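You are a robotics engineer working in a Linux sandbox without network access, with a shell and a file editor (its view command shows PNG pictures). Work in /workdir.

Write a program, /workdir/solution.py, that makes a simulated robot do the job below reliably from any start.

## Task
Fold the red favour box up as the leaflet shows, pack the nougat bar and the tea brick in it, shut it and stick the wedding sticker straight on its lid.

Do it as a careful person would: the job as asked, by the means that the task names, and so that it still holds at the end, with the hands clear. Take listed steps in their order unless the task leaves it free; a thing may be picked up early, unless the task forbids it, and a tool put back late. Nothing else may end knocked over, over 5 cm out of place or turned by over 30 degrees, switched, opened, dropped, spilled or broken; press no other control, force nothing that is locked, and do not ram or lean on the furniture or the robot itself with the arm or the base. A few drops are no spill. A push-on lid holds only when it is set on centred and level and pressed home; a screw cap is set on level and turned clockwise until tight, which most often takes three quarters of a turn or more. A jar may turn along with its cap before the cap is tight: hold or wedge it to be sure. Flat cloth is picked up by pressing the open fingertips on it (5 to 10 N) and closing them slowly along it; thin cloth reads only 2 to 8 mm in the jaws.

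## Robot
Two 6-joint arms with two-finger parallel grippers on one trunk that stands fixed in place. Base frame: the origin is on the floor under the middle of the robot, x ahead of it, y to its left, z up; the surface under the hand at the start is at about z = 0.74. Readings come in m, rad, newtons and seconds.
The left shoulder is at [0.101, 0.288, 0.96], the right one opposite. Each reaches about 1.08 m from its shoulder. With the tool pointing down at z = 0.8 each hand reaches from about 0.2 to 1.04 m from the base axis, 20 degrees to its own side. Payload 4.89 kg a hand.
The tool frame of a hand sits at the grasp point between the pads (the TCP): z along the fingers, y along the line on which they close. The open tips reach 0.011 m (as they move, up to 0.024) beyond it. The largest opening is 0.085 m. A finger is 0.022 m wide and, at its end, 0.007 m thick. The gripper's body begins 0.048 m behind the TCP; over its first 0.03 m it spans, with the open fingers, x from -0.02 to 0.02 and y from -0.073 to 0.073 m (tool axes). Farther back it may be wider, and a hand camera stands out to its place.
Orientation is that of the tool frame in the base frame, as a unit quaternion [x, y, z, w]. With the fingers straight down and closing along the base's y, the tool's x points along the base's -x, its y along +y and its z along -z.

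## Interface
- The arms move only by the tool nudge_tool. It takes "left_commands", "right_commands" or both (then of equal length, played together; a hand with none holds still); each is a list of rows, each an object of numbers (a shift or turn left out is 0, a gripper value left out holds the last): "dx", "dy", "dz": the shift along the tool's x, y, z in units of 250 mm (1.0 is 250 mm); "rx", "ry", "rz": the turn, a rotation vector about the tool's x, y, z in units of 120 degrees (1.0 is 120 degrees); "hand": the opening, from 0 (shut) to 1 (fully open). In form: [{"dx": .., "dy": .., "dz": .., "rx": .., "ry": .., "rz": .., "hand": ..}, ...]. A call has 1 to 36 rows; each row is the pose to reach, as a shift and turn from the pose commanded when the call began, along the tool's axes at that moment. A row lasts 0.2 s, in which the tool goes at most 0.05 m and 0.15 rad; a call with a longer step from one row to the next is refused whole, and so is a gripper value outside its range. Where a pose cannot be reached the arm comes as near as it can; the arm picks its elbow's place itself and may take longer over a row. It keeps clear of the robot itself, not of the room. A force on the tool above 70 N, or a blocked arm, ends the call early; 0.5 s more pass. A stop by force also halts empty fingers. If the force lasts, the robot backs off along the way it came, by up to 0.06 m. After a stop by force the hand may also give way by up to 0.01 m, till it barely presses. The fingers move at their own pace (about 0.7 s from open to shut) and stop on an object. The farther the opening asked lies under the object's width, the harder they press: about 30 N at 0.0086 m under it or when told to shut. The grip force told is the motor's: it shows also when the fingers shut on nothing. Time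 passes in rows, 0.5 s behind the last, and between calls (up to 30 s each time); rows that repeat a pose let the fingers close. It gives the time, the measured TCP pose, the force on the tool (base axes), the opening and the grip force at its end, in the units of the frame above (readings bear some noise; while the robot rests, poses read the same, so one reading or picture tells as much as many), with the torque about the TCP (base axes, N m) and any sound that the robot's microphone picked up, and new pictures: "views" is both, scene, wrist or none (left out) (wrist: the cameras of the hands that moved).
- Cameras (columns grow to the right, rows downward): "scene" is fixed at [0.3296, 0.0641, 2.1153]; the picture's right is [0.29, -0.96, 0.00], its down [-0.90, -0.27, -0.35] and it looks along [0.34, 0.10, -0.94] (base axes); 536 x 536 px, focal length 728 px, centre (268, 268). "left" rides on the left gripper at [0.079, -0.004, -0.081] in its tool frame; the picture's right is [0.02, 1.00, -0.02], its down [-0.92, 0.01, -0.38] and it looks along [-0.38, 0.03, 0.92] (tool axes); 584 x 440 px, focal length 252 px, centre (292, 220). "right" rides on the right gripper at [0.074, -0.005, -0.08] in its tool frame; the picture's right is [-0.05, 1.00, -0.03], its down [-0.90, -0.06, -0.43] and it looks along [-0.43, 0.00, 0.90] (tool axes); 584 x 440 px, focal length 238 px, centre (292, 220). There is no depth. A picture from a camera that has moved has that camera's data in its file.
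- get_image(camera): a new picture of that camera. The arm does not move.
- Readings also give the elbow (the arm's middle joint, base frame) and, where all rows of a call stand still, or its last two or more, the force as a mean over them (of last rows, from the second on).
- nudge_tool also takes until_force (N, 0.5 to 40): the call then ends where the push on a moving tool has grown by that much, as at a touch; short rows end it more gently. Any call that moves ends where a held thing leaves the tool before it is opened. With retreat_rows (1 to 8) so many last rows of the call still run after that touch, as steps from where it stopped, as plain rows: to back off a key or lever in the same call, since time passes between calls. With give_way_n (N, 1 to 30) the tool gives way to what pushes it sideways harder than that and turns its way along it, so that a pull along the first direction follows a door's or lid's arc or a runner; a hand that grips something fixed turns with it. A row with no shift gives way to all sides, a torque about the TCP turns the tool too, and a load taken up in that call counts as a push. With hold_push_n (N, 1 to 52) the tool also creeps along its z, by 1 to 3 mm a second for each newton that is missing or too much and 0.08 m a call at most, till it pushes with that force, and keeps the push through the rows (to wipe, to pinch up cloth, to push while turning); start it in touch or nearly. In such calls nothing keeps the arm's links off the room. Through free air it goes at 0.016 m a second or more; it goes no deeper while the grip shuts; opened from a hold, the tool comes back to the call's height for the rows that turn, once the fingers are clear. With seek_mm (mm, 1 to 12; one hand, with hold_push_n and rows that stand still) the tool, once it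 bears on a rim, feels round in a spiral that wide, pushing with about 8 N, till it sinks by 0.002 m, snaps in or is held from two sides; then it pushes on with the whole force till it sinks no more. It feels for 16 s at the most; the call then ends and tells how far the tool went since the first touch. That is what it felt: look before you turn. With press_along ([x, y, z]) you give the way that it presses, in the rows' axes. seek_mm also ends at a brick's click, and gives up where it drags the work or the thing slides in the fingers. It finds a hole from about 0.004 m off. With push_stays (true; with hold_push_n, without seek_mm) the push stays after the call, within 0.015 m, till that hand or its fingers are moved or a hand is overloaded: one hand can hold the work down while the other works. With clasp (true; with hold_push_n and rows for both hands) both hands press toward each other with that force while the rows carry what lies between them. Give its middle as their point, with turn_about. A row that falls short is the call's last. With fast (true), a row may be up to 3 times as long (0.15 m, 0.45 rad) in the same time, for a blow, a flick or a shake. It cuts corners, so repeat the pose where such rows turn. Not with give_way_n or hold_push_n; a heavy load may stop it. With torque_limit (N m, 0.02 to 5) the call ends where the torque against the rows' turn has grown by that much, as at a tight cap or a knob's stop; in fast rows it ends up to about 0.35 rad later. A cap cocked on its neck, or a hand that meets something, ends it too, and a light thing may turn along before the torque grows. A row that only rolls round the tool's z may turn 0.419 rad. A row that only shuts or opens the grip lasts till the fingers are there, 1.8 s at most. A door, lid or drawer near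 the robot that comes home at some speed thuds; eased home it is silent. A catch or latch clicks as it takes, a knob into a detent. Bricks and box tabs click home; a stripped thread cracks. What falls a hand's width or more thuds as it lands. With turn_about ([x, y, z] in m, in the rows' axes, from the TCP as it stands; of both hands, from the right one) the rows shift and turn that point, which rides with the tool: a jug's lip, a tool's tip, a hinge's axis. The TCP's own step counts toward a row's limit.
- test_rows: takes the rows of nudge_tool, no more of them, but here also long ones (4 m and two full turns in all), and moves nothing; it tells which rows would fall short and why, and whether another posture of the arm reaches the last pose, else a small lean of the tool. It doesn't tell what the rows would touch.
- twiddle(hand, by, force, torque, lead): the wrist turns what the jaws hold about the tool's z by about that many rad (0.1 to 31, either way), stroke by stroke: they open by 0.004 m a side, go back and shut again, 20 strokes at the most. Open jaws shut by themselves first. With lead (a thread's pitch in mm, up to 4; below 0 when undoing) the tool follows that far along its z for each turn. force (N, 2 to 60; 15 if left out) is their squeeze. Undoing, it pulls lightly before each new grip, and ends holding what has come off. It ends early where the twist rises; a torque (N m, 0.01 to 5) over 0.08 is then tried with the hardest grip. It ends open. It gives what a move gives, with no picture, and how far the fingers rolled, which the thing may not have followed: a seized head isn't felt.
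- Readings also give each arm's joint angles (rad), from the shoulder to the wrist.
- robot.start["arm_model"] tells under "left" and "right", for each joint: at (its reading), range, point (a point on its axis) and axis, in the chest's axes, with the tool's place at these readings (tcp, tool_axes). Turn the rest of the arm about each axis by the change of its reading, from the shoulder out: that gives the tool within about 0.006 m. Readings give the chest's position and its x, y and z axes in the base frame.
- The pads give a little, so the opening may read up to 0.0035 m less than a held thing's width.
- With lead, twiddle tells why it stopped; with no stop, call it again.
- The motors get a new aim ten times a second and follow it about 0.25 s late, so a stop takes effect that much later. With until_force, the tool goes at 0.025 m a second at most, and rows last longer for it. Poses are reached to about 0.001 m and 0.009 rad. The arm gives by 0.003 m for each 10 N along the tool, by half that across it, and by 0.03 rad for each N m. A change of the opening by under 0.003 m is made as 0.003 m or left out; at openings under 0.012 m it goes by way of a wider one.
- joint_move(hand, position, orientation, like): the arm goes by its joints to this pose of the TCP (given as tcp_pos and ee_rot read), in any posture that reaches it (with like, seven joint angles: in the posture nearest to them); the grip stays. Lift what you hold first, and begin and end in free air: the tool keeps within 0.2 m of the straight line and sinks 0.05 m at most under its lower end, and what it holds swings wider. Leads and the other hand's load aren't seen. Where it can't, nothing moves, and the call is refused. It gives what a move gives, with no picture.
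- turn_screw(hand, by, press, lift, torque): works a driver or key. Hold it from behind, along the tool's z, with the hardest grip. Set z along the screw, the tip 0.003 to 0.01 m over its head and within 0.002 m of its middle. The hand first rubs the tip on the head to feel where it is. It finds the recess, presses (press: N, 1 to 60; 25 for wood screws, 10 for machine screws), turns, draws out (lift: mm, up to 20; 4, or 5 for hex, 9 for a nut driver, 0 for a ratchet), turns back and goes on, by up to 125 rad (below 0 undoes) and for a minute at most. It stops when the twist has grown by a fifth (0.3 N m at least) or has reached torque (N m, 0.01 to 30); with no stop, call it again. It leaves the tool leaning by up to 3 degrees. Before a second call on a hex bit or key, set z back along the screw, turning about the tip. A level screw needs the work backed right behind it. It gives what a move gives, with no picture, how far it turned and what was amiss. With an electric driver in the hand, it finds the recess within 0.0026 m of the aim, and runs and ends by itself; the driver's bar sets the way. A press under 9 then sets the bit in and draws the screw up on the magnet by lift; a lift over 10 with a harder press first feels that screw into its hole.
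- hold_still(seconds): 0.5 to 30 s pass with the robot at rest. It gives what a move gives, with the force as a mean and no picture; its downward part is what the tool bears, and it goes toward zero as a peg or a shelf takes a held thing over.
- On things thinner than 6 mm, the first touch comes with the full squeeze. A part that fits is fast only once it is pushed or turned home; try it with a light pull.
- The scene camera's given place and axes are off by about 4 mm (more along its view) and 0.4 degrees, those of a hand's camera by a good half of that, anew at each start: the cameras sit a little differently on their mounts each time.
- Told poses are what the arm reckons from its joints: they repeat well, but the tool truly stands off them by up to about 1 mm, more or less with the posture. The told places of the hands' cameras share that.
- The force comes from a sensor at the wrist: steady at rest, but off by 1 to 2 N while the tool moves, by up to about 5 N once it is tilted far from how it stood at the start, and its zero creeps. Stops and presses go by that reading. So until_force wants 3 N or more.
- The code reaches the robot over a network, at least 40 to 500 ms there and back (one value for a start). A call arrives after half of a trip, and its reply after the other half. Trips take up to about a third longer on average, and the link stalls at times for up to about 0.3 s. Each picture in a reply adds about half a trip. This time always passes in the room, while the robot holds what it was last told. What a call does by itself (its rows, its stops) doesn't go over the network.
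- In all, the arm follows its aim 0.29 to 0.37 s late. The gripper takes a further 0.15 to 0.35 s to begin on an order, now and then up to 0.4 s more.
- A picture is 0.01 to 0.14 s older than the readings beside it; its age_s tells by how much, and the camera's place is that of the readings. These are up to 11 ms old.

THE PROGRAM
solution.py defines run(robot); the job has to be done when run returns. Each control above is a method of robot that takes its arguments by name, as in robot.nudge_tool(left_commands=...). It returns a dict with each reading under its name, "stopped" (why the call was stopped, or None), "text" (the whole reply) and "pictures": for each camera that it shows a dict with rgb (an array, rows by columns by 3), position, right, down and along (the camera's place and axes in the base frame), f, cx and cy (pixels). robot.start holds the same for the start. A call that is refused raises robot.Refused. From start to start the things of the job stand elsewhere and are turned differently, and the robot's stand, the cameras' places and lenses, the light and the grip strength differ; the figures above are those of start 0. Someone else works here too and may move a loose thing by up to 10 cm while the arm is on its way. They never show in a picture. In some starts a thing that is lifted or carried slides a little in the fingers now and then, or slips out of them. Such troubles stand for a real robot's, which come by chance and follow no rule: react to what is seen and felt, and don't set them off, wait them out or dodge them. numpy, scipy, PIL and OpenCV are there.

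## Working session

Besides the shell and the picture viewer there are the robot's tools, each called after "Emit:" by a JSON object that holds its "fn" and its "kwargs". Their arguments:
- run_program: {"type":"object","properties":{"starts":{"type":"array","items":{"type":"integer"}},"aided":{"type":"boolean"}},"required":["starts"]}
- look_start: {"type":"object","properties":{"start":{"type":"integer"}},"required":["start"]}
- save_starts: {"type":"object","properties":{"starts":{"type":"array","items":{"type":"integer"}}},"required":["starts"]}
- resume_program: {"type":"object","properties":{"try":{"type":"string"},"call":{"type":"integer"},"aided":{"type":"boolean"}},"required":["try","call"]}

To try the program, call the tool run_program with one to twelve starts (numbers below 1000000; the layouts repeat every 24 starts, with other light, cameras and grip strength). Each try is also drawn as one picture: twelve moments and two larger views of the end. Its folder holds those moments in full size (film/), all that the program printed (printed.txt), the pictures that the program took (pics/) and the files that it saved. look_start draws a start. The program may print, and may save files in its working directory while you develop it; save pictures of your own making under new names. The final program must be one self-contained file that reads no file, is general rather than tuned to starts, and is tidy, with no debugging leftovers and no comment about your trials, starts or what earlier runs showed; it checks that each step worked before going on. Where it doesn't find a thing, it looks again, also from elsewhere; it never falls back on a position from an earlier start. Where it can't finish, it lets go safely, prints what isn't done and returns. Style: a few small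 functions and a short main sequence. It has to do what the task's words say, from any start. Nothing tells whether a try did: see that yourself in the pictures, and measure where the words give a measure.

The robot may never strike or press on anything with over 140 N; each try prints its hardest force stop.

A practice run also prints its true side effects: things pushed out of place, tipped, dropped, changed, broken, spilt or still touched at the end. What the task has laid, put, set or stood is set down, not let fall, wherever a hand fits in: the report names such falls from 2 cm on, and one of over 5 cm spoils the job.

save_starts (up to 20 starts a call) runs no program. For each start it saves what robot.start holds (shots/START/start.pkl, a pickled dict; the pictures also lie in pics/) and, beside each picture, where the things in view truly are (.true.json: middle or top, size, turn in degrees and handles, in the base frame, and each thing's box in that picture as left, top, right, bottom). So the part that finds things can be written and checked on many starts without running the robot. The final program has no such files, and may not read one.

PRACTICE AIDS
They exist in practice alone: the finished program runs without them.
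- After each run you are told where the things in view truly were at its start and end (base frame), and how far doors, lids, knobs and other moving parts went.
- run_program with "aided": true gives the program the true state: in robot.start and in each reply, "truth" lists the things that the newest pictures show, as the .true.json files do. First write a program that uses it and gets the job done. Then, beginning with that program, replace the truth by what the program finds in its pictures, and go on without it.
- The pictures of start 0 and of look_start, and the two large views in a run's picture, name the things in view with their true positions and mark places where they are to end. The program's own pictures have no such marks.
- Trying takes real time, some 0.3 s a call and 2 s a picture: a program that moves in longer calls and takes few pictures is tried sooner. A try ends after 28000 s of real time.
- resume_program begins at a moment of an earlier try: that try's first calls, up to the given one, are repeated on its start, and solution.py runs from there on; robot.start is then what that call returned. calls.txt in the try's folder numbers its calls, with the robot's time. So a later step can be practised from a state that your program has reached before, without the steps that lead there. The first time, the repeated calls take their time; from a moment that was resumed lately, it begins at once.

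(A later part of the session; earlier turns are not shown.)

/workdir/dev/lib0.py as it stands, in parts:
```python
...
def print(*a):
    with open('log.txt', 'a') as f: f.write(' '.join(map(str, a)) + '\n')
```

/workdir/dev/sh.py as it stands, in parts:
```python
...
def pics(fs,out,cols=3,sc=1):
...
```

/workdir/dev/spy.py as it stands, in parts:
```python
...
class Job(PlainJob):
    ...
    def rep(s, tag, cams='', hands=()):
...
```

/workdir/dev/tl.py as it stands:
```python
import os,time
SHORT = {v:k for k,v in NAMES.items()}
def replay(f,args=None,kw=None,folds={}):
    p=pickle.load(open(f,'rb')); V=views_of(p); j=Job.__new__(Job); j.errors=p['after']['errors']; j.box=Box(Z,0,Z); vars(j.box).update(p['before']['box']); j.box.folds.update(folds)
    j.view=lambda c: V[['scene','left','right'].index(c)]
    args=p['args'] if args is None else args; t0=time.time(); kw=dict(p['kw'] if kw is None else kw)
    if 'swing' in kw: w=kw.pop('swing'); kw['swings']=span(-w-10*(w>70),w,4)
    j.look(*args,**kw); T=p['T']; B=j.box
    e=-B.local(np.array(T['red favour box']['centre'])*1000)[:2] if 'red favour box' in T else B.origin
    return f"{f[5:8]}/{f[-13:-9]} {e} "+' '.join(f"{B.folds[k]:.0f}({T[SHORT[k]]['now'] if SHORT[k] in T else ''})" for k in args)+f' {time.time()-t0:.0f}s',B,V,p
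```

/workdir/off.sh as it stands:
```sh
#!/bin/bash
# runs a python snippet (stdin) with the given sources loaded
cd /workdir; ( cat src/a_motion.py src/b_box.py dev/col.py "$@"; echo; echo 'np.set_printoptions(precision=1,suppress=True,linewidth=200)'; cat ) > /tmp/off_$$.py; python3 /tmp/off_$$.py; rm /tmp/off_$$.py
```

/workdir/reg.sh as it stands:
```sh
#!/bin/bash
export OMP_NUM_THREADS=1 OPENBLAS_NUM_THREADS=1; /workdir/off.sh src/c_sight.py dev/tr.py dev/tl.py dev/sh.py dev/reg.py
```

Emit:
{"fn": "run_program", "kwargs": {"starts": [24,25,26,27,30,35,41,42], "aided": true}}

```text
start 24: the program ran to its end; ended at 512 s after 234 calls; force stops 0; side effects: fav box right inner is still touched; fav box left side is still touched; fav box left roll is still touched; fav box left inner is still touched; picture: runs/060_start24/film.png
truly, at the start (base frame, m): red favour box middle [0.713, 0.193, 0.742], turned -91.0 degrees; nougat bar middle [0.851, 0.54, 0.75], turned -97.0 degrees; red favour box inside top [0.717, 0.192, 0.743], turned -91.0 degrees; tea brick middle [0.608, 0.49, 0.75], turned 173.0 degrees; wedding sticker middle [0.866, -0.118, 0.815], turned -109.0 degrees; red favour box right front ear middle [0.625, 0.075, 0.742], turned to -0.0 degrees (shut 90.0, open 0.0); red favour box right inner wall middle [0.709, -0.006, 0.742], turned to 0.0 degrees (shut 90.0, open 0.0); red favour box right wall top middle [0.71, 0.029, 0.742], turned to 0.0 degrees (shut 90.0, open 0.0); red favour box right outer wall middle [0.711, 0.063, 0.742], turned to -0.0 degrees (shut 90.0, open 0.0); red favour box left front ear middle [0.629, 0.313, 0.742], turned to -0.0 degrees (shut 90.0, open 0.0); red favour box left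 inner wall middle [0.716, 0.391, 0.742], turned to 0.0 degrees (shut 90.0, open 0.0); red favour box front wall middle [0.626, 0.194, 0.742], turned to 0.0 degrees (shut 90.0, open 0.0); red favour box right back ear middle [0.797, 0.072, 0.742], turned to 0.0 degrees (shut 90.0, open 0.0); red favour box left wall top middle [0.716, 0.356, 0.742], turned to 0.0 degrees (shut 90.0, open 0.0); red favour box left outer wall middle [0.715, 0.322, 0.742], turned to -0.0 degrees (shut 90.0, open 0.0); label feeder middle [0.909, -0.133, 0.778], turned -109.0 degrees
truly, at the end (base frame, m): red favour box middle [0.678, 0.18, 0.742], turned -92.0 degrees; nougat bar middle [0.851, 0.54, 0.75], turned -97.0 degrees; red favour box inside top [0.682, 0.18, 0.743], turned -92.0 degrees; tea brick middle [0.608, 0.49, 0.75], turned 173.0 degrees; wedding sticker middle [0.866, -0.118, 0.815], turned -109.0 degrees; red favour box left outer wall middle [0.681, 0.278, 0.773], turned to 90.4 degrees (shut 90.0, open 0.0); red favour box left inner wall middle [0.68, 0.271, 0.773], turned to 86.4 degrees (shut 90.0, open 0.0); red favour box right inner wall middle [0.672, -0.018, 0.742], turned to 0.5 degrees (shut 90.0, open 0.0); red favour box left front ear middle [0.648, 0.275, 0.773], turned to 90.0 degrees (shut 90.0, open 0.0); red favour box left wall top middle [0.681, 0.274, 0.804], turned to 94.0 degrees (shut 90.0, open 0.0); red favour box right wall top middle [0.673, 0.016, 0.742], turned to -0.5 degrees (shut 90.0, open 0.0); red favour box right outer wall middle [0.674, 0.051, 0.742], turned to -0.0 degrees (shut 90.0, open 0.0); red favour box right front ear middle [0.642, 0.082, 0.773], turned to 78.8 degrees (shut 90.0, open 0.0); red favour box right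 back ear middle [0.708, 0.084, 0.773], turned to 87.4 degrees (shut 90.0, open 0.0); red favour box left lid wing middle [0.742, 0.288, 0.859], turned to 1.1 degrees (shut 90.0, open 0.0); red favour box front wall middle [0.62, 0.182, 0.773], turned to 87.2 degrees (shut 90.0, open 0.0)
truly, parts that move: red favour box right front ear turns from 90 (shut) to 0 (open) degrees: -0 at the start, -25.7 to 139.6 on the way, 78.8 at the end; red favour box right inner wall turns from 90 (shut) to 0 (open) degrees: 0 at the start, 0 to 3.5 on the way, 0.5 at the end; red favour box right wall top turns from 90 (shut) to 0 (open) degrees: 0 at the start, -0.5 to 2.5 on the way, -0.5 at the end; red favour box right outer wall turns from 90 (shut) to 0 (open) degrees: -0 at the start, -3.9 to 0.1 on the way, -0 at the end; red favour box left front ear turns from 90 (shut) to 0 (open) degrees: -0 at the start, -25.7 to 140.5 on the way, 90 at the end; red favour box left inner wall turns from 90 (shut) to 0 (open) degrees: 0 at the start, 0 to 113.3 on the way, 86.4 at the end; red favour box front wall turns from 90 (shut) to 0 (open) degrees: 0 at the start, -19.2 to 147.3 on the way, 87.2 at the end; red favour box right back ear turns from 90 (shut) to 0 (open) degrees: 0 at the start, -27.8 to 151.2 on the way, 87.4 at the end

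start 25: the program ran to its end; ended at 1291 s after 533 calls; force stops 0; side effects: none; picture: runs/060_start25/film.png
truly, at the start (base frame, m): red favour box middle [0.739, -0.2, 0.733], turned -84.0 degrees; nougat bar middle [1.026, 0.049, 0.742], turned -157.0 degrees; red favour box inside top [0.744, -0.199, 0.735], turned -84.0 degrees; tea brick middle [0.793, 0.138, 0.742], turned -158.0 degrees; wedding sticker middle [0.715, -0.544, 0.806], turned -118.0 degrees; label feeder middle [0.755, -0.565, 0.769], turned -118.0 degrees; red favour box left inner wall middle [0.717, 0.001, 0.733], turned to 0.0 degrees (shut 90.0, open 0.0); red favour box left wall top middle [0.721, -0.034, 0.733], turned to 0.0 degrees (shut 90.0, open 0.0); red favour box left front ear middle [0.639, -0.09, 0.733], turned to -0.0 degrees (shut 90.0, open 0.0); red favour box right front ear middle [0.665, -0.329, 0.733], turned to -0.0 degrees (shut 90.0, open 0.0); red favour box left outer wall middle [0.725, -0.069, 0.733], turned to -0.0 degrees (shut 90.0, open 0.0); red favour box right inner wall middle [0.761, -0.401, 0.733], turned to 0.0 degrees (shut 90.0, open 0.0); red favour box right wall top middle [0.758, -0.366, 0.733], turned to 0.0 degrees (shut 90.0, open 0.0); red favour box right outer wall middle [0.754, -0.33, 0.733], turned to -0.0 degrees (shut 90.0, open 0.0); red favour box left back ear middle [0.813, -0.07, 0.733], turned to 0.0 degrees (shut 90.0, open 0.0); red favour box front wall middle [0.651, -0.21, 0.733], turned to 0.0 degrees (shut 90.0, open 0.0)
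truly, at the end (base frame, m): red favour box middle [0.747, -0.169, 0.733], turned -88.0 degrees; wedding sticker middle [0.749, -0.19, 0.797], turned -89.0 degrees; red favour box right wall top middle [0.75, -0.265, 0.798], turned to 91.4 degrees (shut 90.0, open 0.0); red favour box front wall middle [0.69, -0.171, 0.765], turned to 89.4 degrees (shut 90.0, open 0.0); red favour box tuck flap middle [0.693, -0.171, 0.764], turned to 88.1 degrees (shut 90.0, open 0.0); red favour box right outer wall middle [0.75, -0.269, 0.766], turned to 89.6 degrees (shut 90.0, open 0.0); red favour box right lid wing middle [0.751, -0.256, 0.771], turned to 91.9 degrees (shut 90.0, open 0.0); red favour box right inner wall middle [0.75, -0.261, 0.766], turned to 88.0 degrees (shut 90.0, open 0.0); label feeder middle [0.755, -0.565, 0.769], turned -118.0 degrees
truly, parts that move: red favour box left inner wall turns from 90 (shut) to 0 (open) degrees: 0 at the start, 0 to 99.8 on the way, 86.6 at the end; red favour box left wall top turns from 90 (shut) to 0 (open) degrees: 0 at the start, -3.2 to 97.7 on the way, 92.7 at the end; red favour box left front ear turns from 90 (shut) to 0 (open) degrees: -0 at the start, -27.8 to 140.1 on the way, 89.5 at the end; red favour box right front ear turns from 90 (shut) to 0 (open) degrees: -0 at the start, -27.8 to 139.5 on the way, 89.5 at the end; red favour box left outer wall turns from 90 (shut) to 0 (open) degrees: -0 at the start, -1.8 to 90.4 on the way, 89.6 at the end; red favour box right inner wall turns from 90 (shut) to 0 (open) degrees: 0 at the start, 0 to 111.5 on the way, 88 at the end; red favour box right wall top turns from 90 (shut) to 0 (open) degrees: 0 at the start, -3.2 to 94.2 on the way, 91.4 at the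 end; red favour box right outer wall turns from 90 (shut) to 0 (open) degrees: -0 at the start, -0.4 to 91.9 on the way, 89.6 at the end

start 26: the program ran to its end; ended at 543 s after 223 calls; force stops 0; side effects: fav box right inner is still touched; fav box left side is still touched; fav box left roll is still touched; picture: runs/060_start26/film.png
truly, at the start (base frame, m): red favour box middle [0.723, -0.143, 0.732], turned -99.0 degrees; nougat bar middle [0.924, 0.124, 0.74], turned -104.0 degrees; red favour box inside top [0.727, -0.144, 0.733], turned -99.0 degrees; tea brick middle [1.065, 0.115, 0.74], turned -87.0 degrees; wedding sticker middle [0.832, -0.452, 0.805], turned -100.0 degrees; red favour box right wall top middle [0.697, -0.309, 0.732], turned to 0.0 degrees (shut 90.0, open 0.0); red favour box right inner wall middle [0.692, -0.344, 0.732], turned to 0.0 degrees (shut 90.0, open 0.0); red favour box right front ear middle [0.618, -0.248, 0.732], turned to -0.0 degrees (shut 90.0, open 0.0); red favour box right outer wall middle [0.703, -0.273, 0.732], turned to -0.0 degrees (shut 90.0, open 0.0); red favour box left inner wall middle [0.754, 0.057, 0.732], turned to 0.0 degrees (shut 90.0, open 0.0); red favour box right back ear middle [0.79, -0.275, 0.732], turned to 0.0 degrees (shut 90.0, open 0.0); red favour box left front ear middle [0.656, -0.012, 0.732], turned to -0.0 degrees (shut 90.0, open 0.0); red favour box left wall top middle [0.749, 0.022, 0.732], turned to 0.0 degrees (shut 90.0, open 0.0); red favour box front wall middle [0.636, -0.13, 0.732], turned to -0.0 degrees (shut 90.0, open 0.0); red favour box left outer wall middle [0.743, -0.014, 0.732], turned to -0.0 degrees (shut 90.0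, open 0.0); red favour box back wall middle [0.811, -0.157, 0.732], turned to -0.0 degrees (shut 90.0, open 0.0)
truly, at the end (base frame, m): red favour box middle [0.745, -0.087, 0.732], turned -95.0 degrees; nougat bar middle [0.924, 0.124, 0.74], turned -104.0 degrees; red favour box inside top [0.749, -0.087, 0.733], turned -95.0 degrees; tea brick middle [1.065, 0.115, 0.74], turned -87.0 degrees; wedding sticker middle [0.832, -0.452, 0.805], turned -100.0 degrees; red favour box left outer wall middle [0.753, 0.011, 0.765], turned to 89.8 degrees (shut 90.0, open 0.0); red favour box right inner wall middle [0.728, -0.289, 0.732], turned to 0.5 degrees (shut 90.0, open 0.0); red favour box right wall top middle [0.731, -0.254, 0.732], turned to -0.5 degrees (shut 90.0, open 0.0); red favour box left wall top middle [0.753, 0.008, 0.799], turned to 70.5 degrees (shut 90.0, open 0.0); red favour box left front ear middle [0.717, 0.011, 0.766], turned to 89.5 degrees (shut 90.0, open 0.0); red favour box right outer wall middle [0.734, -0.218, 0.732], turned to -0.0 degrees (shut 90.0, open 0.0); red favour box left lid wing middle [0.825, 0.018, 0.851], turned to 1.1 degrees (shut 90.0, open 0.0); red favour box right front ear middle [0.701, -0.184, 0.766], turned to 78.3 degrees (shut 90.0, open 0.0); red favour box right back ear middle [0.773, -0.185, 0.766], turned to 89.0 degrees (shut 90.0, open 0.0); red favour box back wall middle [0.805, -0.092, 0.765], turned to 82.1 degrees (shut 90.0, open 0.0); red favour box front wall middle [0.685, -0.082, 0.764], turned to 82.1 degrees (shut 90.0, open 0.0)
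truly, parts that move: red favour box right wall top turns from 90 (shut) to 0 (open) degrees: 0 at the start, -0.5 to 1.9 on the way, -0.5 at the end; red favour box right inner wall turns from 90 (shut) to 0 (open) degrees: 0 at the start, 0 to 2.6 on the way, 0.5 at the end; red favour box right front ear turns from 90 (shut) to 0 (open) degrees: -0 at the start, -27.8 to 137.7 on the way, 78.3 at the end; red favour box right outer wall turns from 90 (shut) to 0 (open) degrees: -0 at the start, -2.4 to 0.1 on the way, -0 at the end; red favour box left inner wall turns from 90 (shut) to 0 (open) degrees: 0 at the start, 0 to 116.6 on the way, 108.8 at the end; red favour box right back ear turns from 90 (shut) to 0 (open) degrees: 0 at the start, -27.9 to 152.2 on the way, 89 at the end; red favour box left front ear turns from 90 (shut) to 0 (open) degrees: -0 at the start, -27.8 to 136.4 on the way, 89.5 at the end; red favour box left wall top turns from 90 (shut) to 0 (open) degrees: 0 at the start, -3.3 to 76.9 on the way, 70.5 at the end

start 27: the program ran to its end; ended at 549 s after 239 calls; force stops 0; side effects: fav box left roll is still touched; fav box left inner is still touched; fav box right inner is still touched; picture: runs/060_start27/film.png
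truly, at the start (base frame, m): red favour box middle [0.701, 0.154, 0.746], turned -92.0 degrees; nougat bar middle [0.678, 0.488, 0.754], turned 11.0 degrees; red favour box inside top [0.705, 0.154, 0.747], turned -92.0 degrees; tea brick middle [0.832, 0.472, 0.754], turned 110.0 degrees; wedding sticker middle [0.881, -0.061, 0.819], turned -77.0 degrees; red favour box right front ear middle [0.612, 0.041, 0.746], turned to -0.0 degrees (shut 90.0, open 0.0); red favour box right inner wall middle [0.693, -0.044, 0.746], turned to 0.0 degrees (shut 90.0, open 0.0); red favour box right wall top middle [0.694, -0.009, 0.746], turned to 0.0 degrees (shut 90.0, open 0.0); red favour box right outer wall middle [0.696, 0.026, 0.746], turned to -0.0 degrees (shut 90.0, open 0.0); red favour box front wall middle [0.616, 0.158, 0.746], turned to 0.0 degrees (shut 90.0, open 0.0); red favour box left front ear middle [0.622, 0.275, 0.746], turned to -0.0 degrees (shut 90.0, open 0.0); red favour box right back ear middle [0.781, 0.033, 0.746], turned to 0.0 degrees (shut 90.0, open 0.0); red favour box left inner wall middle [0.71, 0.353, 0.746], turned to 0.0 degrees (shut 90.0, open 0.0); red favour box left wall top middle [0.708, 0.318, 0.746], turned to 0.0 degrees (shut 90.0, open 0.0); red favour box left outer wall middle [0.707, 0.283, 0.746], turned to -0.0 degrees (shut 90.0, open 0.0); red favour box back wall middle [0.788, 0.151, 0.746], turned to -0.0 degrees (shut 90.0, open 0.0)
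truly, at the end (base frame, m): red favour box middle [0.655, 0.21, 0.797], turned -82.0 degrees; nougat bar middle [0.678, 0.488, 0.754], turned 11.0 degrees; red favour box inside top [0.659, 0.21, 0.798], turned -82.0 degrees; tea brick middle [0.832, 0.472, 0.754], turned 110.0 degrees; wedding sticker middle [0.881, -0.061, 0.819], turned -77.0 degrees; red favour box right inner wall middle [0.68, 0.02, 0.749], turned to 10.5 degrees (shut 90.0, open 0.0); red favour box left wall top middle [0.645, 0.289, 0.876], turned to 93.7 degrees (shut 90.0, open 0.0); red favour box left outer wall middle [0.643, 0.298, 0.846], turned to 89.5 degrees (shut 90.0, open 0.0); red favour box left inner wall middle [0.644, 0.291, 0.845], turned to 85.6 degrees (shut 90.0, open 0.0); red favour box right wall top middle [0.676, 0.054, 0.753], turned to 6.1 degrees (shut 90.0, open 0.0); red favour box left front ear middle [0.613, 0.291, 0.845], turned to 89.4 degrees (shut 90.0, open 0.0); red favour box left lid wing middle [0.7, 0.302, 0.931], turned to 5.4 degrees (shut 90.0, open 0.0); red favour box right outer wall middle [0.672, 0.086, 0.766], turned to -11.9 degrees (shut 90.0, open 0.0); red favour box right front ear middle [0.637, 0.103, 0.809], turned to 76.8 degrees (shut 90.0, open 0.0); red favour box right back ear middle [0.699, 0.116, 0.81], turned to 86.9 degrees (shut 90.0, open 0.0); red favour box front wall middle [0.601, 0.197, 0.827], turned to 88.0 degrees (shut 90.0, open 0.0)
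truly, parts that move: red favour box right front ear turns from 90 (shut) to 0 (open) degrees: -0 at the start, -24.9 to 139 on the way, 76.8 at the end; red favour box right inner wall turns from 90 (shut) to 0 (open) degrees: 0 at the start, 0 to 10.5 on the way, 10.5 at the end; red favour box right wall top turns from 90 (shut) to 0 (open) degrees: 0 at the start, -0.4 to 6.6 on the way, 6.1 at the end; red favour box right outer wall turns from 90 (shut) to 0 (open) degrees: -0 at the start, -11.9 to 0.6 on the way, -11.9 at the end; red favour box front wall turns from 90 (shut) to 0 (open) degrees: 0 at the start, -18.8 to 147.1 on the way, 88 at the end; red favour box left front ear turns from 90 (shut) to 0 (open) degrees: -0 at the start, -24.9 to 139.6 on the way, 89.4 at the end; red favour box right back ear turns from 90 (shut) to 0 (open) degrees: 0 at the start, -28 to 150 on the way, 86.9 at the end; red favour box left inner wall turns from 90 (shut) to 0 (open) degrees: 0 at the start, 0 to 111.3 on the way, 85.6 at the end

start 30: the program ran to its end; ended at 929 s after 426 calls; force stops 0; side effects: fav box right side is still touched; fav box right roll is still touched; picture: runs/060_start30/film.png
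truly, at the start (base frame, m): red favour box middle [0.763, -0.091, 0.749], turned -117.0 degrees; nougat bar middle [1.002, 0.126, 0.757], turned -27.0 degrees; red favour box inside top [0.767, -0.093, 0.75], turned -117.0 degrees; tea brick middle [0.995, 0.01, 0.757], turned -23.0 degrees; wedding sticker middle [0.943, -0.456, 0.822], turned -104.0 degrees; red favour box right inner wall middle [0.67, -0.271, 0.749], turned to 0.0 degrees (shut 90.0, open 0.0); red favour box right wall top middle [0.686, -0.24, 0.749], turned to 0.0 degrees (shut 90.0, open 0.0); red favour box right outer wall middle [0.703, -0.208, 0.749], turned to -0.0 degrees (shut 90.0, open 0.0); red favour box right front ear middle [0.63, -0.158, 0.749], turned to -0.0 degrees (shut 90.0, open 0.0); red favour box left front ear middle [0.74, 0.056, 0.749], turned to -0.0 degrees (shut 90.0, open 0.0); red favour box right back ear middle [0.786, -0.238, 0.749], turned to 0.0 degrees (shut 90.0, open 0.0); red favour box front wall middle [0.684, -0.05, 0.749], turned to 0.0 degrees (shut 90.0, open 0.0); red favour box right lid wing middle [0.87, -0.272, 0.749], turned to 0.0 degrees (shut 90.0, open 0.0); red favour box left outer wall middle [0.824, 0.025, 0.749], turned to -0.0 degrees (shut 90.0, open 0.0); red favour box left wall top middle [0.84, 0.057, 0.749], turned to 0.0 degrees (shut 90.0, open 0.0); red favour box left inner wall middle [0.856, 0.088, 0.749], turned to 0.0 degrees (shut 90.0, open 0.0)
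truly, at the end (base frame, m): red favour box middle [0.733, -0.131, 0.749], turned -94.0 degrees; nougat bar middle [0.765, -0.135, 0.76], turned -96.0 degrees; red favour box inside top [0.738, -0.132, 0.75], turned -94.0 degrees; tea brick middle [1.038, -0.079, 0.757], turned -23.0 degrees; wedding sticker middle [0.943, -0.456, 0.822], turned -104.0 degrees; red favour box right wall top middle [0.727, -0.226, 0.814], turned to 91.7 degrees (shut 90.0, open 0.0); red favour box right outer wall middle [0.727, -0.229, 0.782], turned to 90.3 degrees (shut 90.0, open 0.0); red favour box right inner wall middle [0.727, -0.222, 0.782], turned to 87.7 degrees (shut 90.0, open 0.0); red favour box right front ear middle [0.695, -0.224, 0.78], turned to 89.9 degrees (shut 90.0, open 0.0); red favour box right back ear middle [0.759, -0.228, 0.78], turned to 90.0 degrees (shut 90.0, open 0.0); red favour box right lid wing middle [0.797, -0.223, 0.874], turned to 89.9 degrees (shut 90.0, open 0.0); red favour box front wall middle [0.676, -0.127, 0.781], turned to 89.4 degrees (shut 90.0, open 0.0); red favour box back wall middle [0.79, -0.135, 0.782], turned to 89.4 degrees (shut 90.0, open 0.0); red favour box lid middle [0.822, -0.137, 0.86], turned to -34.1 degrees (shut 90.0, open 0.0); red favour box left lid wing middle [0.809, -0.049, 0.874], turned to 90.0 degrees (shut 90.0, open 0.0); red favour box tuck flap middle [0.84, -0.139, 0.931], turned to 61.7 degrees (shut 90.0, open 0.0)
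truly, parts that move: red favour box right inner wall turns from 90 (shut) to 0 (open) degrees: 0 at the start, 0 to 112.1 on the way, 87.7 at the end; red favour box right wall top turns from 90 (shut) to 0 (open) degrees: 0 at the start, -3.3 to 94.1 on the way, 91.7 at the end; red favour box right outer wall turns from 90 (shut) to 0 (open) degrees: -0 at the start, -0 to 91.3 on the way, 90.3 at the end; red favour box right front ear turns from 90 (shut) to 0 (open) degrees: -0 at the start, -27.6 to 139.9 on the way, 89.9 at the end; red favour box left front ear turns from 90 (shut) to 0 (open) degrees: -0 at the start, -27.6 to 139.6 on the way, 89.5 at the end; red favour box right back ear turns from 90 (shut) to 0 (open) degrees: 0 at the start, -28.9 to 157.1 on the way, 90 at the end; red favour box front wall turns from 90 (shut) to 0 (open) degrees: 0 at the start, -18.4 to 147.9 on the way, 89.4 at the end; red favour box right lid wing turns from 90 (shut) to 0 (open) degrees: 0 at the start, 0 to 154 on the way, 89.9 at the end

start 35: the program ran to its end; ended at 1355 s after 538 calls; force stops 0; side effects: none; picture: runs/060_start35/film.png
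truly, at the start (base frame, m): red favour box middle [0.747, -0.036, 0.742], turned -71.0 degrees; nougat bar middle [0.863, 0.383, 0.75], turned 95.0 degrees; red favour box inside top [0.75, -0.035, 0.743], turned -71.0 degrees; tea brick middle [0.978, 0.182, 0.75], turned -162.0 degrees; wedding sticker middle [0.754, -0.33, 0.814], turned -86.0 degrees; label feeder middle [0.799, -0.327, 0.778], turned -86.0 degrees; red favour box right front ear middle [0.706, -0.174, 0.742], turned to -0.0 degrees (shut 90.0, open 0.0); red favour box left inner wall middle [0.682, 0.149, 0.742], turned to 0.0 degrees (shut 90.0, open 0.0); red favour box right inner wall middle [0.811, -0.221, 0.742], turned to 0.0 degrees (shut 90.0, open 0.0); red favour box right wall top middle [0.8, -0.189, 0.742], turned to 0.0 degrees (shut 90.0, open 0.0); red favour box left wall top middle [0.693, 0.117, 0.742], turned to 0.0 degrees (shut 90.0, open 0.0); red favour box right outer wall middle [0.789, -0.157, 0.742], turned to -0.0 degrees (shut 90.0, open 0.0); red favour box front wall middle [0.666, -0.064, 0.742], turned to 0.0 degrees (shut 90.0, open 0.0); red favour box left front ear middle [0.629, 0.047, 0.742], turned to -0.0 degrees (shut 90.0, open 0.0); red favour box left outer wall middle [0.704, 0.085, 0.742], turned to -0.0 degrees (shut 90.0, open 0.0); red favour box left back ear middle [0.787, 0.102, 0.742], turned to 0.0 degrees (shut 90.0, open 0.0)
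truly, at the end (base frame, m): red favour box middle [0.725, 0.04, 0.742], turned -84.0 degrees; wedding sticker middle [0.727, 0.019, 0.803], turned -85.0 degrees; red favour box left wall top middle [0.716, 0.133, 0.804], turned to 91.8 degrees (shut 90.0, open 0.0)
truly, parts that move: red favour box right front ear turns from 90 (shut) to 0 (open) degrees: -0 at the start, -27.8 to 139.1 on the way, 89.5 at the end; red favour box left inner wall turns from 90 (shut) to 0 (open) degrees: 0 at the start, 0 to 109.2 on the way, 87.5 at the end; red favour box right inner wall turns from 90 (shut) to 0 (open) degrees: 0 at the start, 0 to 108.4 on the way, 87 at the end; red favour box right wall top turns from 90 (shut) to 0 (open) degrees: 0 at the start, -3 to 96.2 on the way, 92.3 at the end; red favour box left wall top turns from 90 (shut) to 0 (open) degrees: 0 at the start, -3.3 to 94.3 on the way, 91.8 at the end; red favour box right outer wall turns from 90 (shut) to 0 (open) degrees: -0 at the start, -1.2 to 90.4 on the way, 89.6 at the end; red favour box front wall turns from 90 (shut) to 0 (open) degrees: 0 at the start, -19.4 to 148.3 on the way, 89.4 at the end; red favour box left front ear turns from 90 (shut) to 0 (open) degrees: -0 at the start, -27.8 to 139.6 on the way, 89.5 at the end

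start 41: the program ran to its end; ended at 566 s after 235 calls; force stops 0; side effects: fav box right roll is still touched; fav box right inner is still touched; fav box left inner is still touched; picture: runs/060_start41/film.png
truly, at the start (base frame, m): red favour box middle [0.728, -0.194, 0.739], turned -129.0 degrees; nougat bar middle [0.772, 0.152, 0.747], turned 23.0 degrees; red favour box inside top [0.731, -0.197, 0.74], turned -129.0 degrees; tea brick middle [0.963, 0.083, 0.747], turned -24.0 degrees; wedding sticker middle [0.858, -0.497, 0.812], turned -101.0 degrees; red favour box right inner wall middle [0.597, -0.358, 0.739], turned to 0.0 degrees (shut 90.0, open 0.0); red favour box right wall top middle [0.62, -0.329, 0.739], turned to 0.0 degrees (shut 90.0, open 0.0); red favour box right outer wall middle [0.644, -0.299, 0.739], turned to -0.0 degrees (shut 90.0, open 0.0); red favour box right back ear middle [0.724, -0.346, 0.739], turned to 0.0 degrees (shut 90.0, open 0.0); red favour box right front ear middle [0.58, -0.232, 0.739], turned to -0.0 degrees (shut 90.0, open 0.0); red favour box right lid wing middle [0.801, -0.399, 0.739], turned to 0.0 degrees (shut 90.0, open 0.0); red favour box back wall middle [0.801, -0.252, 0.739], turned to -0.0 degrees (shut 90.0, open 0.0); red favour box left front ear middle [0.732, -0.042, 0.739], turned to -0.0 degrees (shut 90.0, open 0.0); red favour box front wall middle [0.655, -0.136, 0.739], turned to 0.0 degrees (shut 90.0, open 0.0); red favour box lid middle [0.872, -0.31, 0.739], turned to -0.0 degrees (shut 90.0, open 0.0); label feeder middle [0.902, -0.506, 0.775], turned -101.0 degrees
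truly, at the end (base frame, m): red favour box middle [0.697, -0.172, 0.739], turned -98.0 degrees; nougat bar middle [0.772, 0.152, 0.747], turned 23.0 degrees; red favour box inside top [0.702, -0.173, 0.74], turned -98.0 degrees; tea brick middle [0.963, 0.083, 0.747], turned -24.0 degrees; wedding sticker middle [0.858, -0.497, 0.812], turned -101.0 degrees; red favour box right inner wall middle [0.685, -0.263, 0.776], turned to 109.2 degrees (shut 90.0, open 0.0); red favour box right outer wall middle [0.684, -0.27, 0.774], turned to 89.9 degrees (shut 90.0, open 0.0); red favour box left inner wall middle [0.725, 0.036, 0.739], turned to 0.5 degrees (shut 90.0, open 0.0); red favour box left wall top middle [0.72, -0.001, 0.739], turned to -0.5 degrees (shut 90.0, open 0.0); red favour box right wall top middle [0.684, -0.267, 0.81], turned to 69.6 degrees (shut 90.0, open 0.0); red favour box right front ear middle [0.647, -0.262, 0.775], turned to 89.5 degrees (shut 90.0, open 0.0); red favour box left outer wall middle [0.715, -0.039, 0.739], turned to -0.0 degrees (shut 90.0, open 0.0); red favour box right lid wing middle [0.756, -0.295, 0.865], turned to 1.3 degrees (shut 90.0, open 0.0); red favour box left front ear middle [0.673, -0.067, 0.775], turned to 78.9 degrees (shut 90.0, open 0.0); red favour box back wall middle [0.76, -0.181, 0.773], turned to 82.1 degrees (shut 90.0, open 0.0); red favour box left back ear middle [0.747, -0.081, 0.775], turned to 88.3 degrees (shut 90.0, open 0.0)
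truly, parts that move: red favour box right inner wall turns from 90 (shut) to 0 (open) degrees: 0 at the start, 0 to 113.2 on the way, 109.2 at the end; red favour box right wall top turns from 90 (shut) to 0 (open) degrees: 0 at the start, -3.3 to 79.1 on the way, 69.6 at the end; red favour box right outer wall turns from 90 (shut) to 0 (open) degrees: -0 at the start, -0 to 92.2 on the way, 89.9 at the end; red favour box right back ear turns from 90 (shut) to 0 (open) degrees: 0 at the start, -29.6 to 158.4 on the way, 89.6 at the end; red favour box right front ear turns from 90 (shut) to 0 (open) degrees: -0 at the start, -27.8 to 137.8 on the way, 89.5 at the end; red favour box right lid wing turns from 90 (shut) to 0 (open) degrees: 0 at the start, 0 to 3.4 on the way, 1.3 at the end; red favour box back wall turns from 90 (shut) to 0 (open) degrees: -0 at the start, -0 to 148.6 on the way, 82.1 at the end; red favour box left front ear turns from 90 (shut) to 0 (open) degrees: -0 at the start, -27.8 to 140.1 on the way, 78.9 at the end

start 42: the program ran to its end; ended at 550 s after 230 calls; force stops 0; side effects: fav box left side is still touched; fav box left inner is still touched; fav box right inner is still touched; picture: runs/060_start42/film.png
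truly, at the start (base frame, m): red favour box middle [0.739, 0.118, 0.742], turned -98.0 degrees; nougat bar middle [0.9, 0.279, 0.75], turned -34.0 degrees; red favour box inside top [0.744, 0.118, 0.743], turned -98.0 degrees; tea brick middle [1.047, 0.233, 0.75], turned 124.0 degrees; wedding sticker middle [0.794, -0.247, 0.815], turned -132.0 degrees; red favour box left inner wall middle [0.763, 0.302, 0.742], turned to 0.0 degrees (shut 90.0, open 0.0); red favour box left front ear middle [0.67, 0.243, 0.742], turned to -0.0 degrees (shut 90.0, open 0.0); red favour box left wall top middle [0.759, 0.271, 0.742], turned to 0.0 degrees (shut 90.0, open 0.0); red favour box right front ear middle [0.64, 0.016, 0.742], turned to -0.0 degrees (shut 90.0, open 0.0); red favour box right inner wall middle [0.715, -0.065, 0.742], turned to 0.0 degrees (shut 90.0, open 0.0); red favour box left outer wall middle [0.755, 0.239, 0.742], turned to -0.0 degrees (shut 90.0, open 0.0); red favour box right wall top middle [0.719, -0.034, 0.742], turned to 0.0 degrees (shut 90.0, open 0.0); red favour box right outer wall middle [0.723, -0.002, 0.742], turned to -0.0 degrees (shut 90.0, open 0.0); red favour box left back ear middle [0.838, 0.221, 0.742], turned to 0.0 degrees (shut 90.0, open 0.0); red favour box front wall middle [0.654, 0.13, 0.742], turned to -0.0 degrees (shut 90.0, open 0.0); label feeder middle [0.827, -0.277, 0.778], turned -132.0 degrees
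truly, at the end (base frame, m): red favour box middle [0.733, 0.106, 0.744], turned -97.0 degrees; nougat bar middle [0.9, 0.279, 0.75], turned -33.0 degrees; red favour box inside top [0.738, 0.105, 0.745], turned -97.0 degrees; tea brick middle [1.047, 0.233, 0.75], turned 124.0 degrees; wedding sticker middle [0.794, -0.247, 0.815], turned -132.0 degrees; red favour box left inner wall middle [0.743, 0.189, 0.779], turned to 120.2 degrees (shut 90.0, open 0.0); red favour box left outer wall middle [0.744, 0.197, 0.775], turned to 90.4 degrees (shut 90.0, open 0.0); red favour box right inner wall middle [0.712, -0.078, 0.742], turned to 0.2 degrees (shut 90.0, open 0.0); red favour box left wall top middle [0.744, 0.193, 0.805], turned to 54.8 degrees (shut 90.0, open 0.0); red favour box right wall top middle [0.716, -0.047, 0.742], turned to -0.2 degrees (shut 90.0, open 0.0); red favour box left front ear middle [0.707, 0.198, 0.777], turned to 89.9 degrees (shut 90.0, open 0.0); red favour box right outer wall middle [0.719, -0.015, 0.742], turned to 1.2 degrees (shut 90.0, open 0.0); red favour box left lid wing middle [0.819, 0.196, 0.858], turned to 1.3 degrees (shut 90.0, open 0.0); red favour box right back ear middle [0.759, 0.011, 0.773], turned to 86.7 degrees (shut 90.0, open 0.0); red favour box back wall middle [0.795, 0.098, 0.772], turned to 80.8 degrees (shut 90.0, open 0.0); red favour box front wall middle [0.672, 0.112, 0.772], turned to 80.8 degrees (shut 90.0, open 0.0)
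truly, parts that move: red favour box left inner wall turns from 90 (shut) to 0 (open) degrees: 0 at the start, 0 to 121.9 on the way, 120.2 at the end; red favour box left front ear turns from 90 (shut) to 0 (open) degrees: -0 at the start, -13.4 to 138.4 on the way, 89.9 at the end; red favour box left wall top turns from 90 (shut) to 0 (open) degrees: 0 at the start, -2.9 to 59.7 on the way, 54.8 at the end; red favour box right front ear turns from 90 (shut) to 0 (open) degrees: -0 at the start, -13.4 to 161.3 on the way, 93.7 at the end; red favour box right inner wall turns from 90 (shut) to 0 (open) degrees: 0 at the start, 0 to 1.6 on the way, 0.2 at the end; red favour box left outer wall turns from 90 (shut) to 0 (open) degrees: -0 at the start, -0.1 to 96.9 on the way, 90.4 at the end; red favour box right wall top turns from 90 (shut) to 0 (open) degrees: 0 at the start, -0.3 to 1.1 on the way, -0.2 at the end; red favour box right outer wall turns from 90 (shut) to 0 (open) degrees: -0 at the start, -1.7 to 2.3 on the way, 1.2 at the end
```

```bash
cd /workdir; for s in 24 26 27 41 42; do echo == $s; grep -E '!!|stopped' runs/060_start$s/log.txt; sed -n '/raise_outer_wall/,$p' runs/060_start$s/log.txt | cut -c1-170; done; echo; tail -22 runs/060_start30/log.txt | cut -c1-170
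```

```text
== 24
#193 raise_outer_wall Li=40(40)  
#208 fold_side Lo=42 Li=35(36)  
 #214 pressed -5,87,66 f-6,0,34 g0 Lbe=113 Lfe=99 Li=14 Lo=90 Lt=82
 #222 shut 3,94,23 f0,4,-0 g10 box 1,-0,5/0/1 Lbe=90 Lfe=90 Li=113 Lt=67
 #226 palm 28,93,17 f-8,1,49 g10 box 15,-1,1/-3/0 Li=101 Lt=80
 #230 palm 29,93,17 f-11,4,52 g11 box 15,-1,1/-3/0 Li=91 Lt=90
 #234 palm 30,94,17 f-9,6,50 g12 box 15,-1,1/-3/0 
EXC Trouble('the tabs of a side wall do not click home') ['fold_box:1267', 'fold_side:1199', 'press_tabs_home:1176', 'check:24']
== 26
#182 raise_outer_wall err 1.6,0.3/0.5 Li=36(37)  
#197 fold_side mv -3,-1/-0 Lo=41 Li=35(34)  
 #203 pressed -6,86,69 f-8,0,36 g0 Lbe=106 Lfe=104 Li=24 Lo=92 Lt=77
 #211 shut 3,94,24 f-1,-2,-0 g11 box 0,-0,6/-0/2 Lbe=90 Lfe=90 Li=116 Lt=63
 #215 palm 29,94,20 f-3,-0,50 g11 Li=109 Lt=69
 #219 palm 30,94,21 f-1,2,50 g11 
 #223 palm 30,94,21 f2,0,49 g12 
EXC Trouble('the tabs of a side wall do not click home') ['fold_box:1267', 'fold_side:1199', 'press_tabs_home:1176', 'check:24']
== 27
#239 fold_side mv 2,-4/2 err 14.3,-24.9/-2.7!! tilt11/z52 Lo=72(90)!! | Ri=10 Ro=-12 Rt=6
#193 raise_outer_wall Li=39(39)  
#208 fold_side mv -2,-2/-0 Lo=42(41) Li=36(37)  
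 #214 pressed -6,85,67 f-8,2,35 g0 Lbe=100 Lfe=103 Li=19 Lo=92 Lt=81
 #224 shut 3,93,24 f0,1,-0 g10 box 1,1,4/-0/1 Lbe=90 Lfe=90 Li=110 Lt=69
  #226 press_tabs_home:1172 heard: click, click
 #228 palm 27,93,17 f0,2,49 g10 Li=94 Lt=87
 #233 open 26,94,16 f3,2,51 g24 box 3,1,1/-1/0 Li=86 Lt=95
#239 fold_side mv 2,-4/2 err 14.3,-24.9/-2.7!! tilt11/z52 Lo=72(90)!! | Ri=10 Ro=-12 Rt=6
EXC Trouble('a side wall does not hold') ['fold_box:1267', 'fold_side:1203', 'check:24']
== 41
#194 raise_outer_wall err -0.0,-1.5/0.2 Ri=35(36)  
#209 fold_side Ro=41 Ri=35(35)  
 #215 pressed -6,-87,73 f-7,-1,35 g0 Rbe=107 Rfe=104 Ri=20 Ro=92 Rt=79
 #223 shut 3,-94,24 f-1,1,-1 g11 box 0,1,5/0/2 F=82 Rbe=90 Rfe=90 Ri=112 Rt=67
 #227 palm 31,-94,24 f-1,-2,50 g11 
 #231 palm 33,-95,26 f-0,-1,47 g11 
 #235 palm 32,-95,25 f0,-1,50 g11 
EXC Trouble('the tabs of a side wall do not click home') ['fold_box:1267', 'fold_side:1199', 'press_tabs_home:1176', 'check:24']
== 42
#139 fold_ears Rfe=0(79)!!  
#189 raise_outer_wall Li=38(39) | B=79
#204 fold_side mv -2,-2/-0 Lo=41(42) Li=35(35)  
 #210 pressed -5,79,62 f-9,-2,36 g0 Lbe=122 Lfe=116 Lo=97 Lt=60
 #218 shut 4,84,17 f2,-19,7 g26 box 2,3,1/-0/0 Lbe=90 Lfe=89 Li=114 Lo=90 Lt=45
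 #222 shut 2,92,18 f-0,-9,-1 g13 box -0,4,5/0/1 F=79 Li=122 Lt=53
 #226 shut 4,90,24 f-0,3,-2 g12 box -0,3,4/0/2 
 #230 shut 2,89,21 f1,7,-2 g12 box -1,2,2/0/1 
EXC Trouble('an inner wall does not go down') ['fold_box:1267', 'fold_side:1198', 'roll_inner_wall:1164']

 #246 open 31,-94,19 f-2,0,49 g24 B=88 Rt=94
#251 fold_side mv -3,-0/-1 Ro=89(90) | Ri=86
#283 raise_outer_wall Li=37(38)  
#294 fold_side Lo=41 Li=35(35)  
 #300 pressed -5,87,68 f-6,3,35 g0 Lbe=111 Lfe=90 Li=14 Lo=90 Lt=92
 #308 shut 3,95,24 f-1,0,-2 g10 Lbe=90 Li=101 Lt=78
  #309 press_tabs_home:1171 heard: click, click
 #312 palm 30,94,18 f-6,2,51 g10 Li=86 Lt=95
 #317 open 30,94,18 f-7,2,50 g24 
#322 fold_side Lo=89(90)  
 #328 held 32,52,104 f-2,1,1 g0 Lw=154
#333 fold_wing Lw=89(90)  
 #349 held 32,-52,104 f-1,-1,0 g0 Rw=154
#354 fold_wing err 0.4,1.5/-0.6 Rw=91(90)  
#363 fold_tuck_flap lid=-34 tuck=60  
#371 pack | lid=-34
 #396 carried -36,224,41 f0,1,-1 g41 n -36,224,44/0/1 
 #398 over -30,-0,95 f-1,1,-2 g41 n -30,-0,98/0/0 
 #401 down -0,0,10 f0,1,0 g41 n -1,1,14/0/0 
#405 in box -1,0 | n -1,1,13
#414 in box 33,-0 | n 32,-1,13
EXC Trouble('the left hand cannot reach') ['pack:1419', 'pick_bar:1353', 'move:172', 'plan:152', 'within_reach:133']
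```

```bash
cd /workdir && cat > side.py <<'E'
import pickle,glob,sys,numpy as np
for d in sys.argv[1:]:
    print(d); n=0
    for f in sorted(glob.glob(f'runs/{d}/*rep.pkl')):
        p=pickle.load(open(f,'rb')); tag=p['args'][0]
        if tag=='pressed': n+=1
        if n>1 or tag=='held': break
        s=p['pics'][-1]['camera']; T=p['allT']; g=lambda k:('%.0f'%T[k]['now']+('' if k in p['T'] else '?')) if k in T else '-'
        b=p['after']['box']
        print(' ',tag,'F',g('front wall'),'B',g('back wall'),'ears',g(s+' front ear'),g(s+' back ear'),'oti',g(s+' outer wall'),g(s+' wall top'),g(s+' inner wall'), '%.0f %.0f %.0f'%(b['L'],b['W'],b['H']) if tag=='pressed' else '')
E
python3 side.py 060_start{24,26,41,42,27,25,30,35} 057_start{1,4,5} | grep -v open; ./reg.sh <<'E'
pics(['060_start26/0203','060_start26/0211','060_start26/0215','060_start42/0210','060_start42/0222','060_start41/0227'],'v/a.png',3,.9)
E
```

```text
060_start24
  pressed F 85? B 80? ears 99 113 oti 90 82 14 195 112 63
  shut F 82 B 80? ears 90 90 oti 90 67 113 
  palm F 83 B 80? ears 90 90? oti 90 80 101 
  palm F 84 B 80? ears 90 90? oti 90 90 91 
  palm F 87 B 80? ears 90 90? oti 90 94 86 
060_start26
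  pressed F 81? B 80? ears 104 106 oti 92 77 24 196 112 65
  shut F 81 B 80? ears 90 90 oti 90 63 116 
  palm F 81? B 82 ears 90 90? oti 90 69 109 
  palm F 82 B 82 ears 90 90? oti 90 70 109 
  palm F 82 B 82 ears 90 90? oti 90 70 109? 
060_start41
  pressed F 86? B 81? ears 104 107 oti 92 79 20 198 116 69
  shut F 82 B 82 ears 90 90 oti 90 67 112 
  palm F 82? B 82 ears 90 90? oti 90 70 109 
  palm F 82? B 82 ears 90 90? oti 90 70 109 
  palm F 82? B 82 ears 90 90? oti 90 70 109 
060_start42
  pressed F 73 B 79? ears 116 122 oti 97 60 31 184 114 57
  shut F 75 B 78 ears 89 90 oti 90 45 114 
  shut F 79 B 80 ears 90 90? oti 90 53 122 
  shut F 80 B 81 ears 90 90? oti 90 55 121 
  shut F 81 B 81 ears 90 90? oti 90 55 120 
060_start27
  pressed F 82? B 81? ears 103 100 oti 92 81 19 194 108 63
  shut F 82 B 81? ears 90 90 oti 90 69 110 
  palm F 82? B 83 ears 90 90? oti 90 87 94 
060_start25
  pressed F 86? B 80? ears 102 106 oti 92 80 20 197 114 64
  shut F 82 B 80? ears 90 90 oti 90 68 112 
  palm F 83 B 80? ears 90 90? oti 90 86 95 
060_start30
  pressed F 86? B 81? ears 102 108 oti 91 81 16 197 114 65
  shut F 82 B 81? ears 90 90 oti 90 68 111 
  palm F 82? B 82 ears 90 90? oti 90 69 110 
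  palm F 84 B 84 ears 90 90? oti 90 88 110? 
060_start35
  pressed F 84? B 82? ears 99 99 oti 91 83 34 194 109 62
  shut F 84? B 83 ears 90 90 oti 90 69 109 
  palm F 84 B 84 ears 90 90? oti 90 89 94 
057_start1
  pressed F 80 B 80? ears 105 99 oti 91 78 20 200 114 64
  shut F 81 B 80? ears 90 90 oti 90 63 117 
  palm F 81? B 82 ears 90 90? oti 90 70 109 
  palm F 83 B 83 ears 90 90? oti 90 82 99 
057_start4
  pressed F 84? B 86? ears 106 113 oti 92 83 13 191 107 66
  shut F 84? B 85 ears 90 90 oti 90 70 110 
  palm F 83 B 88 ears 90 90? oti 90 88 94 
057_start5
  pressed F 78? B 80? ears 105 100 oti 92 74 25 194 117 59
  shut F 81 B 80? ears 90 90 oti 90 61 119 
  palm F 81? B 82 ears 90 90? oti 90 73 108 
  palm F 81? B 84 ears 90 90? oti 90 89 92 
```

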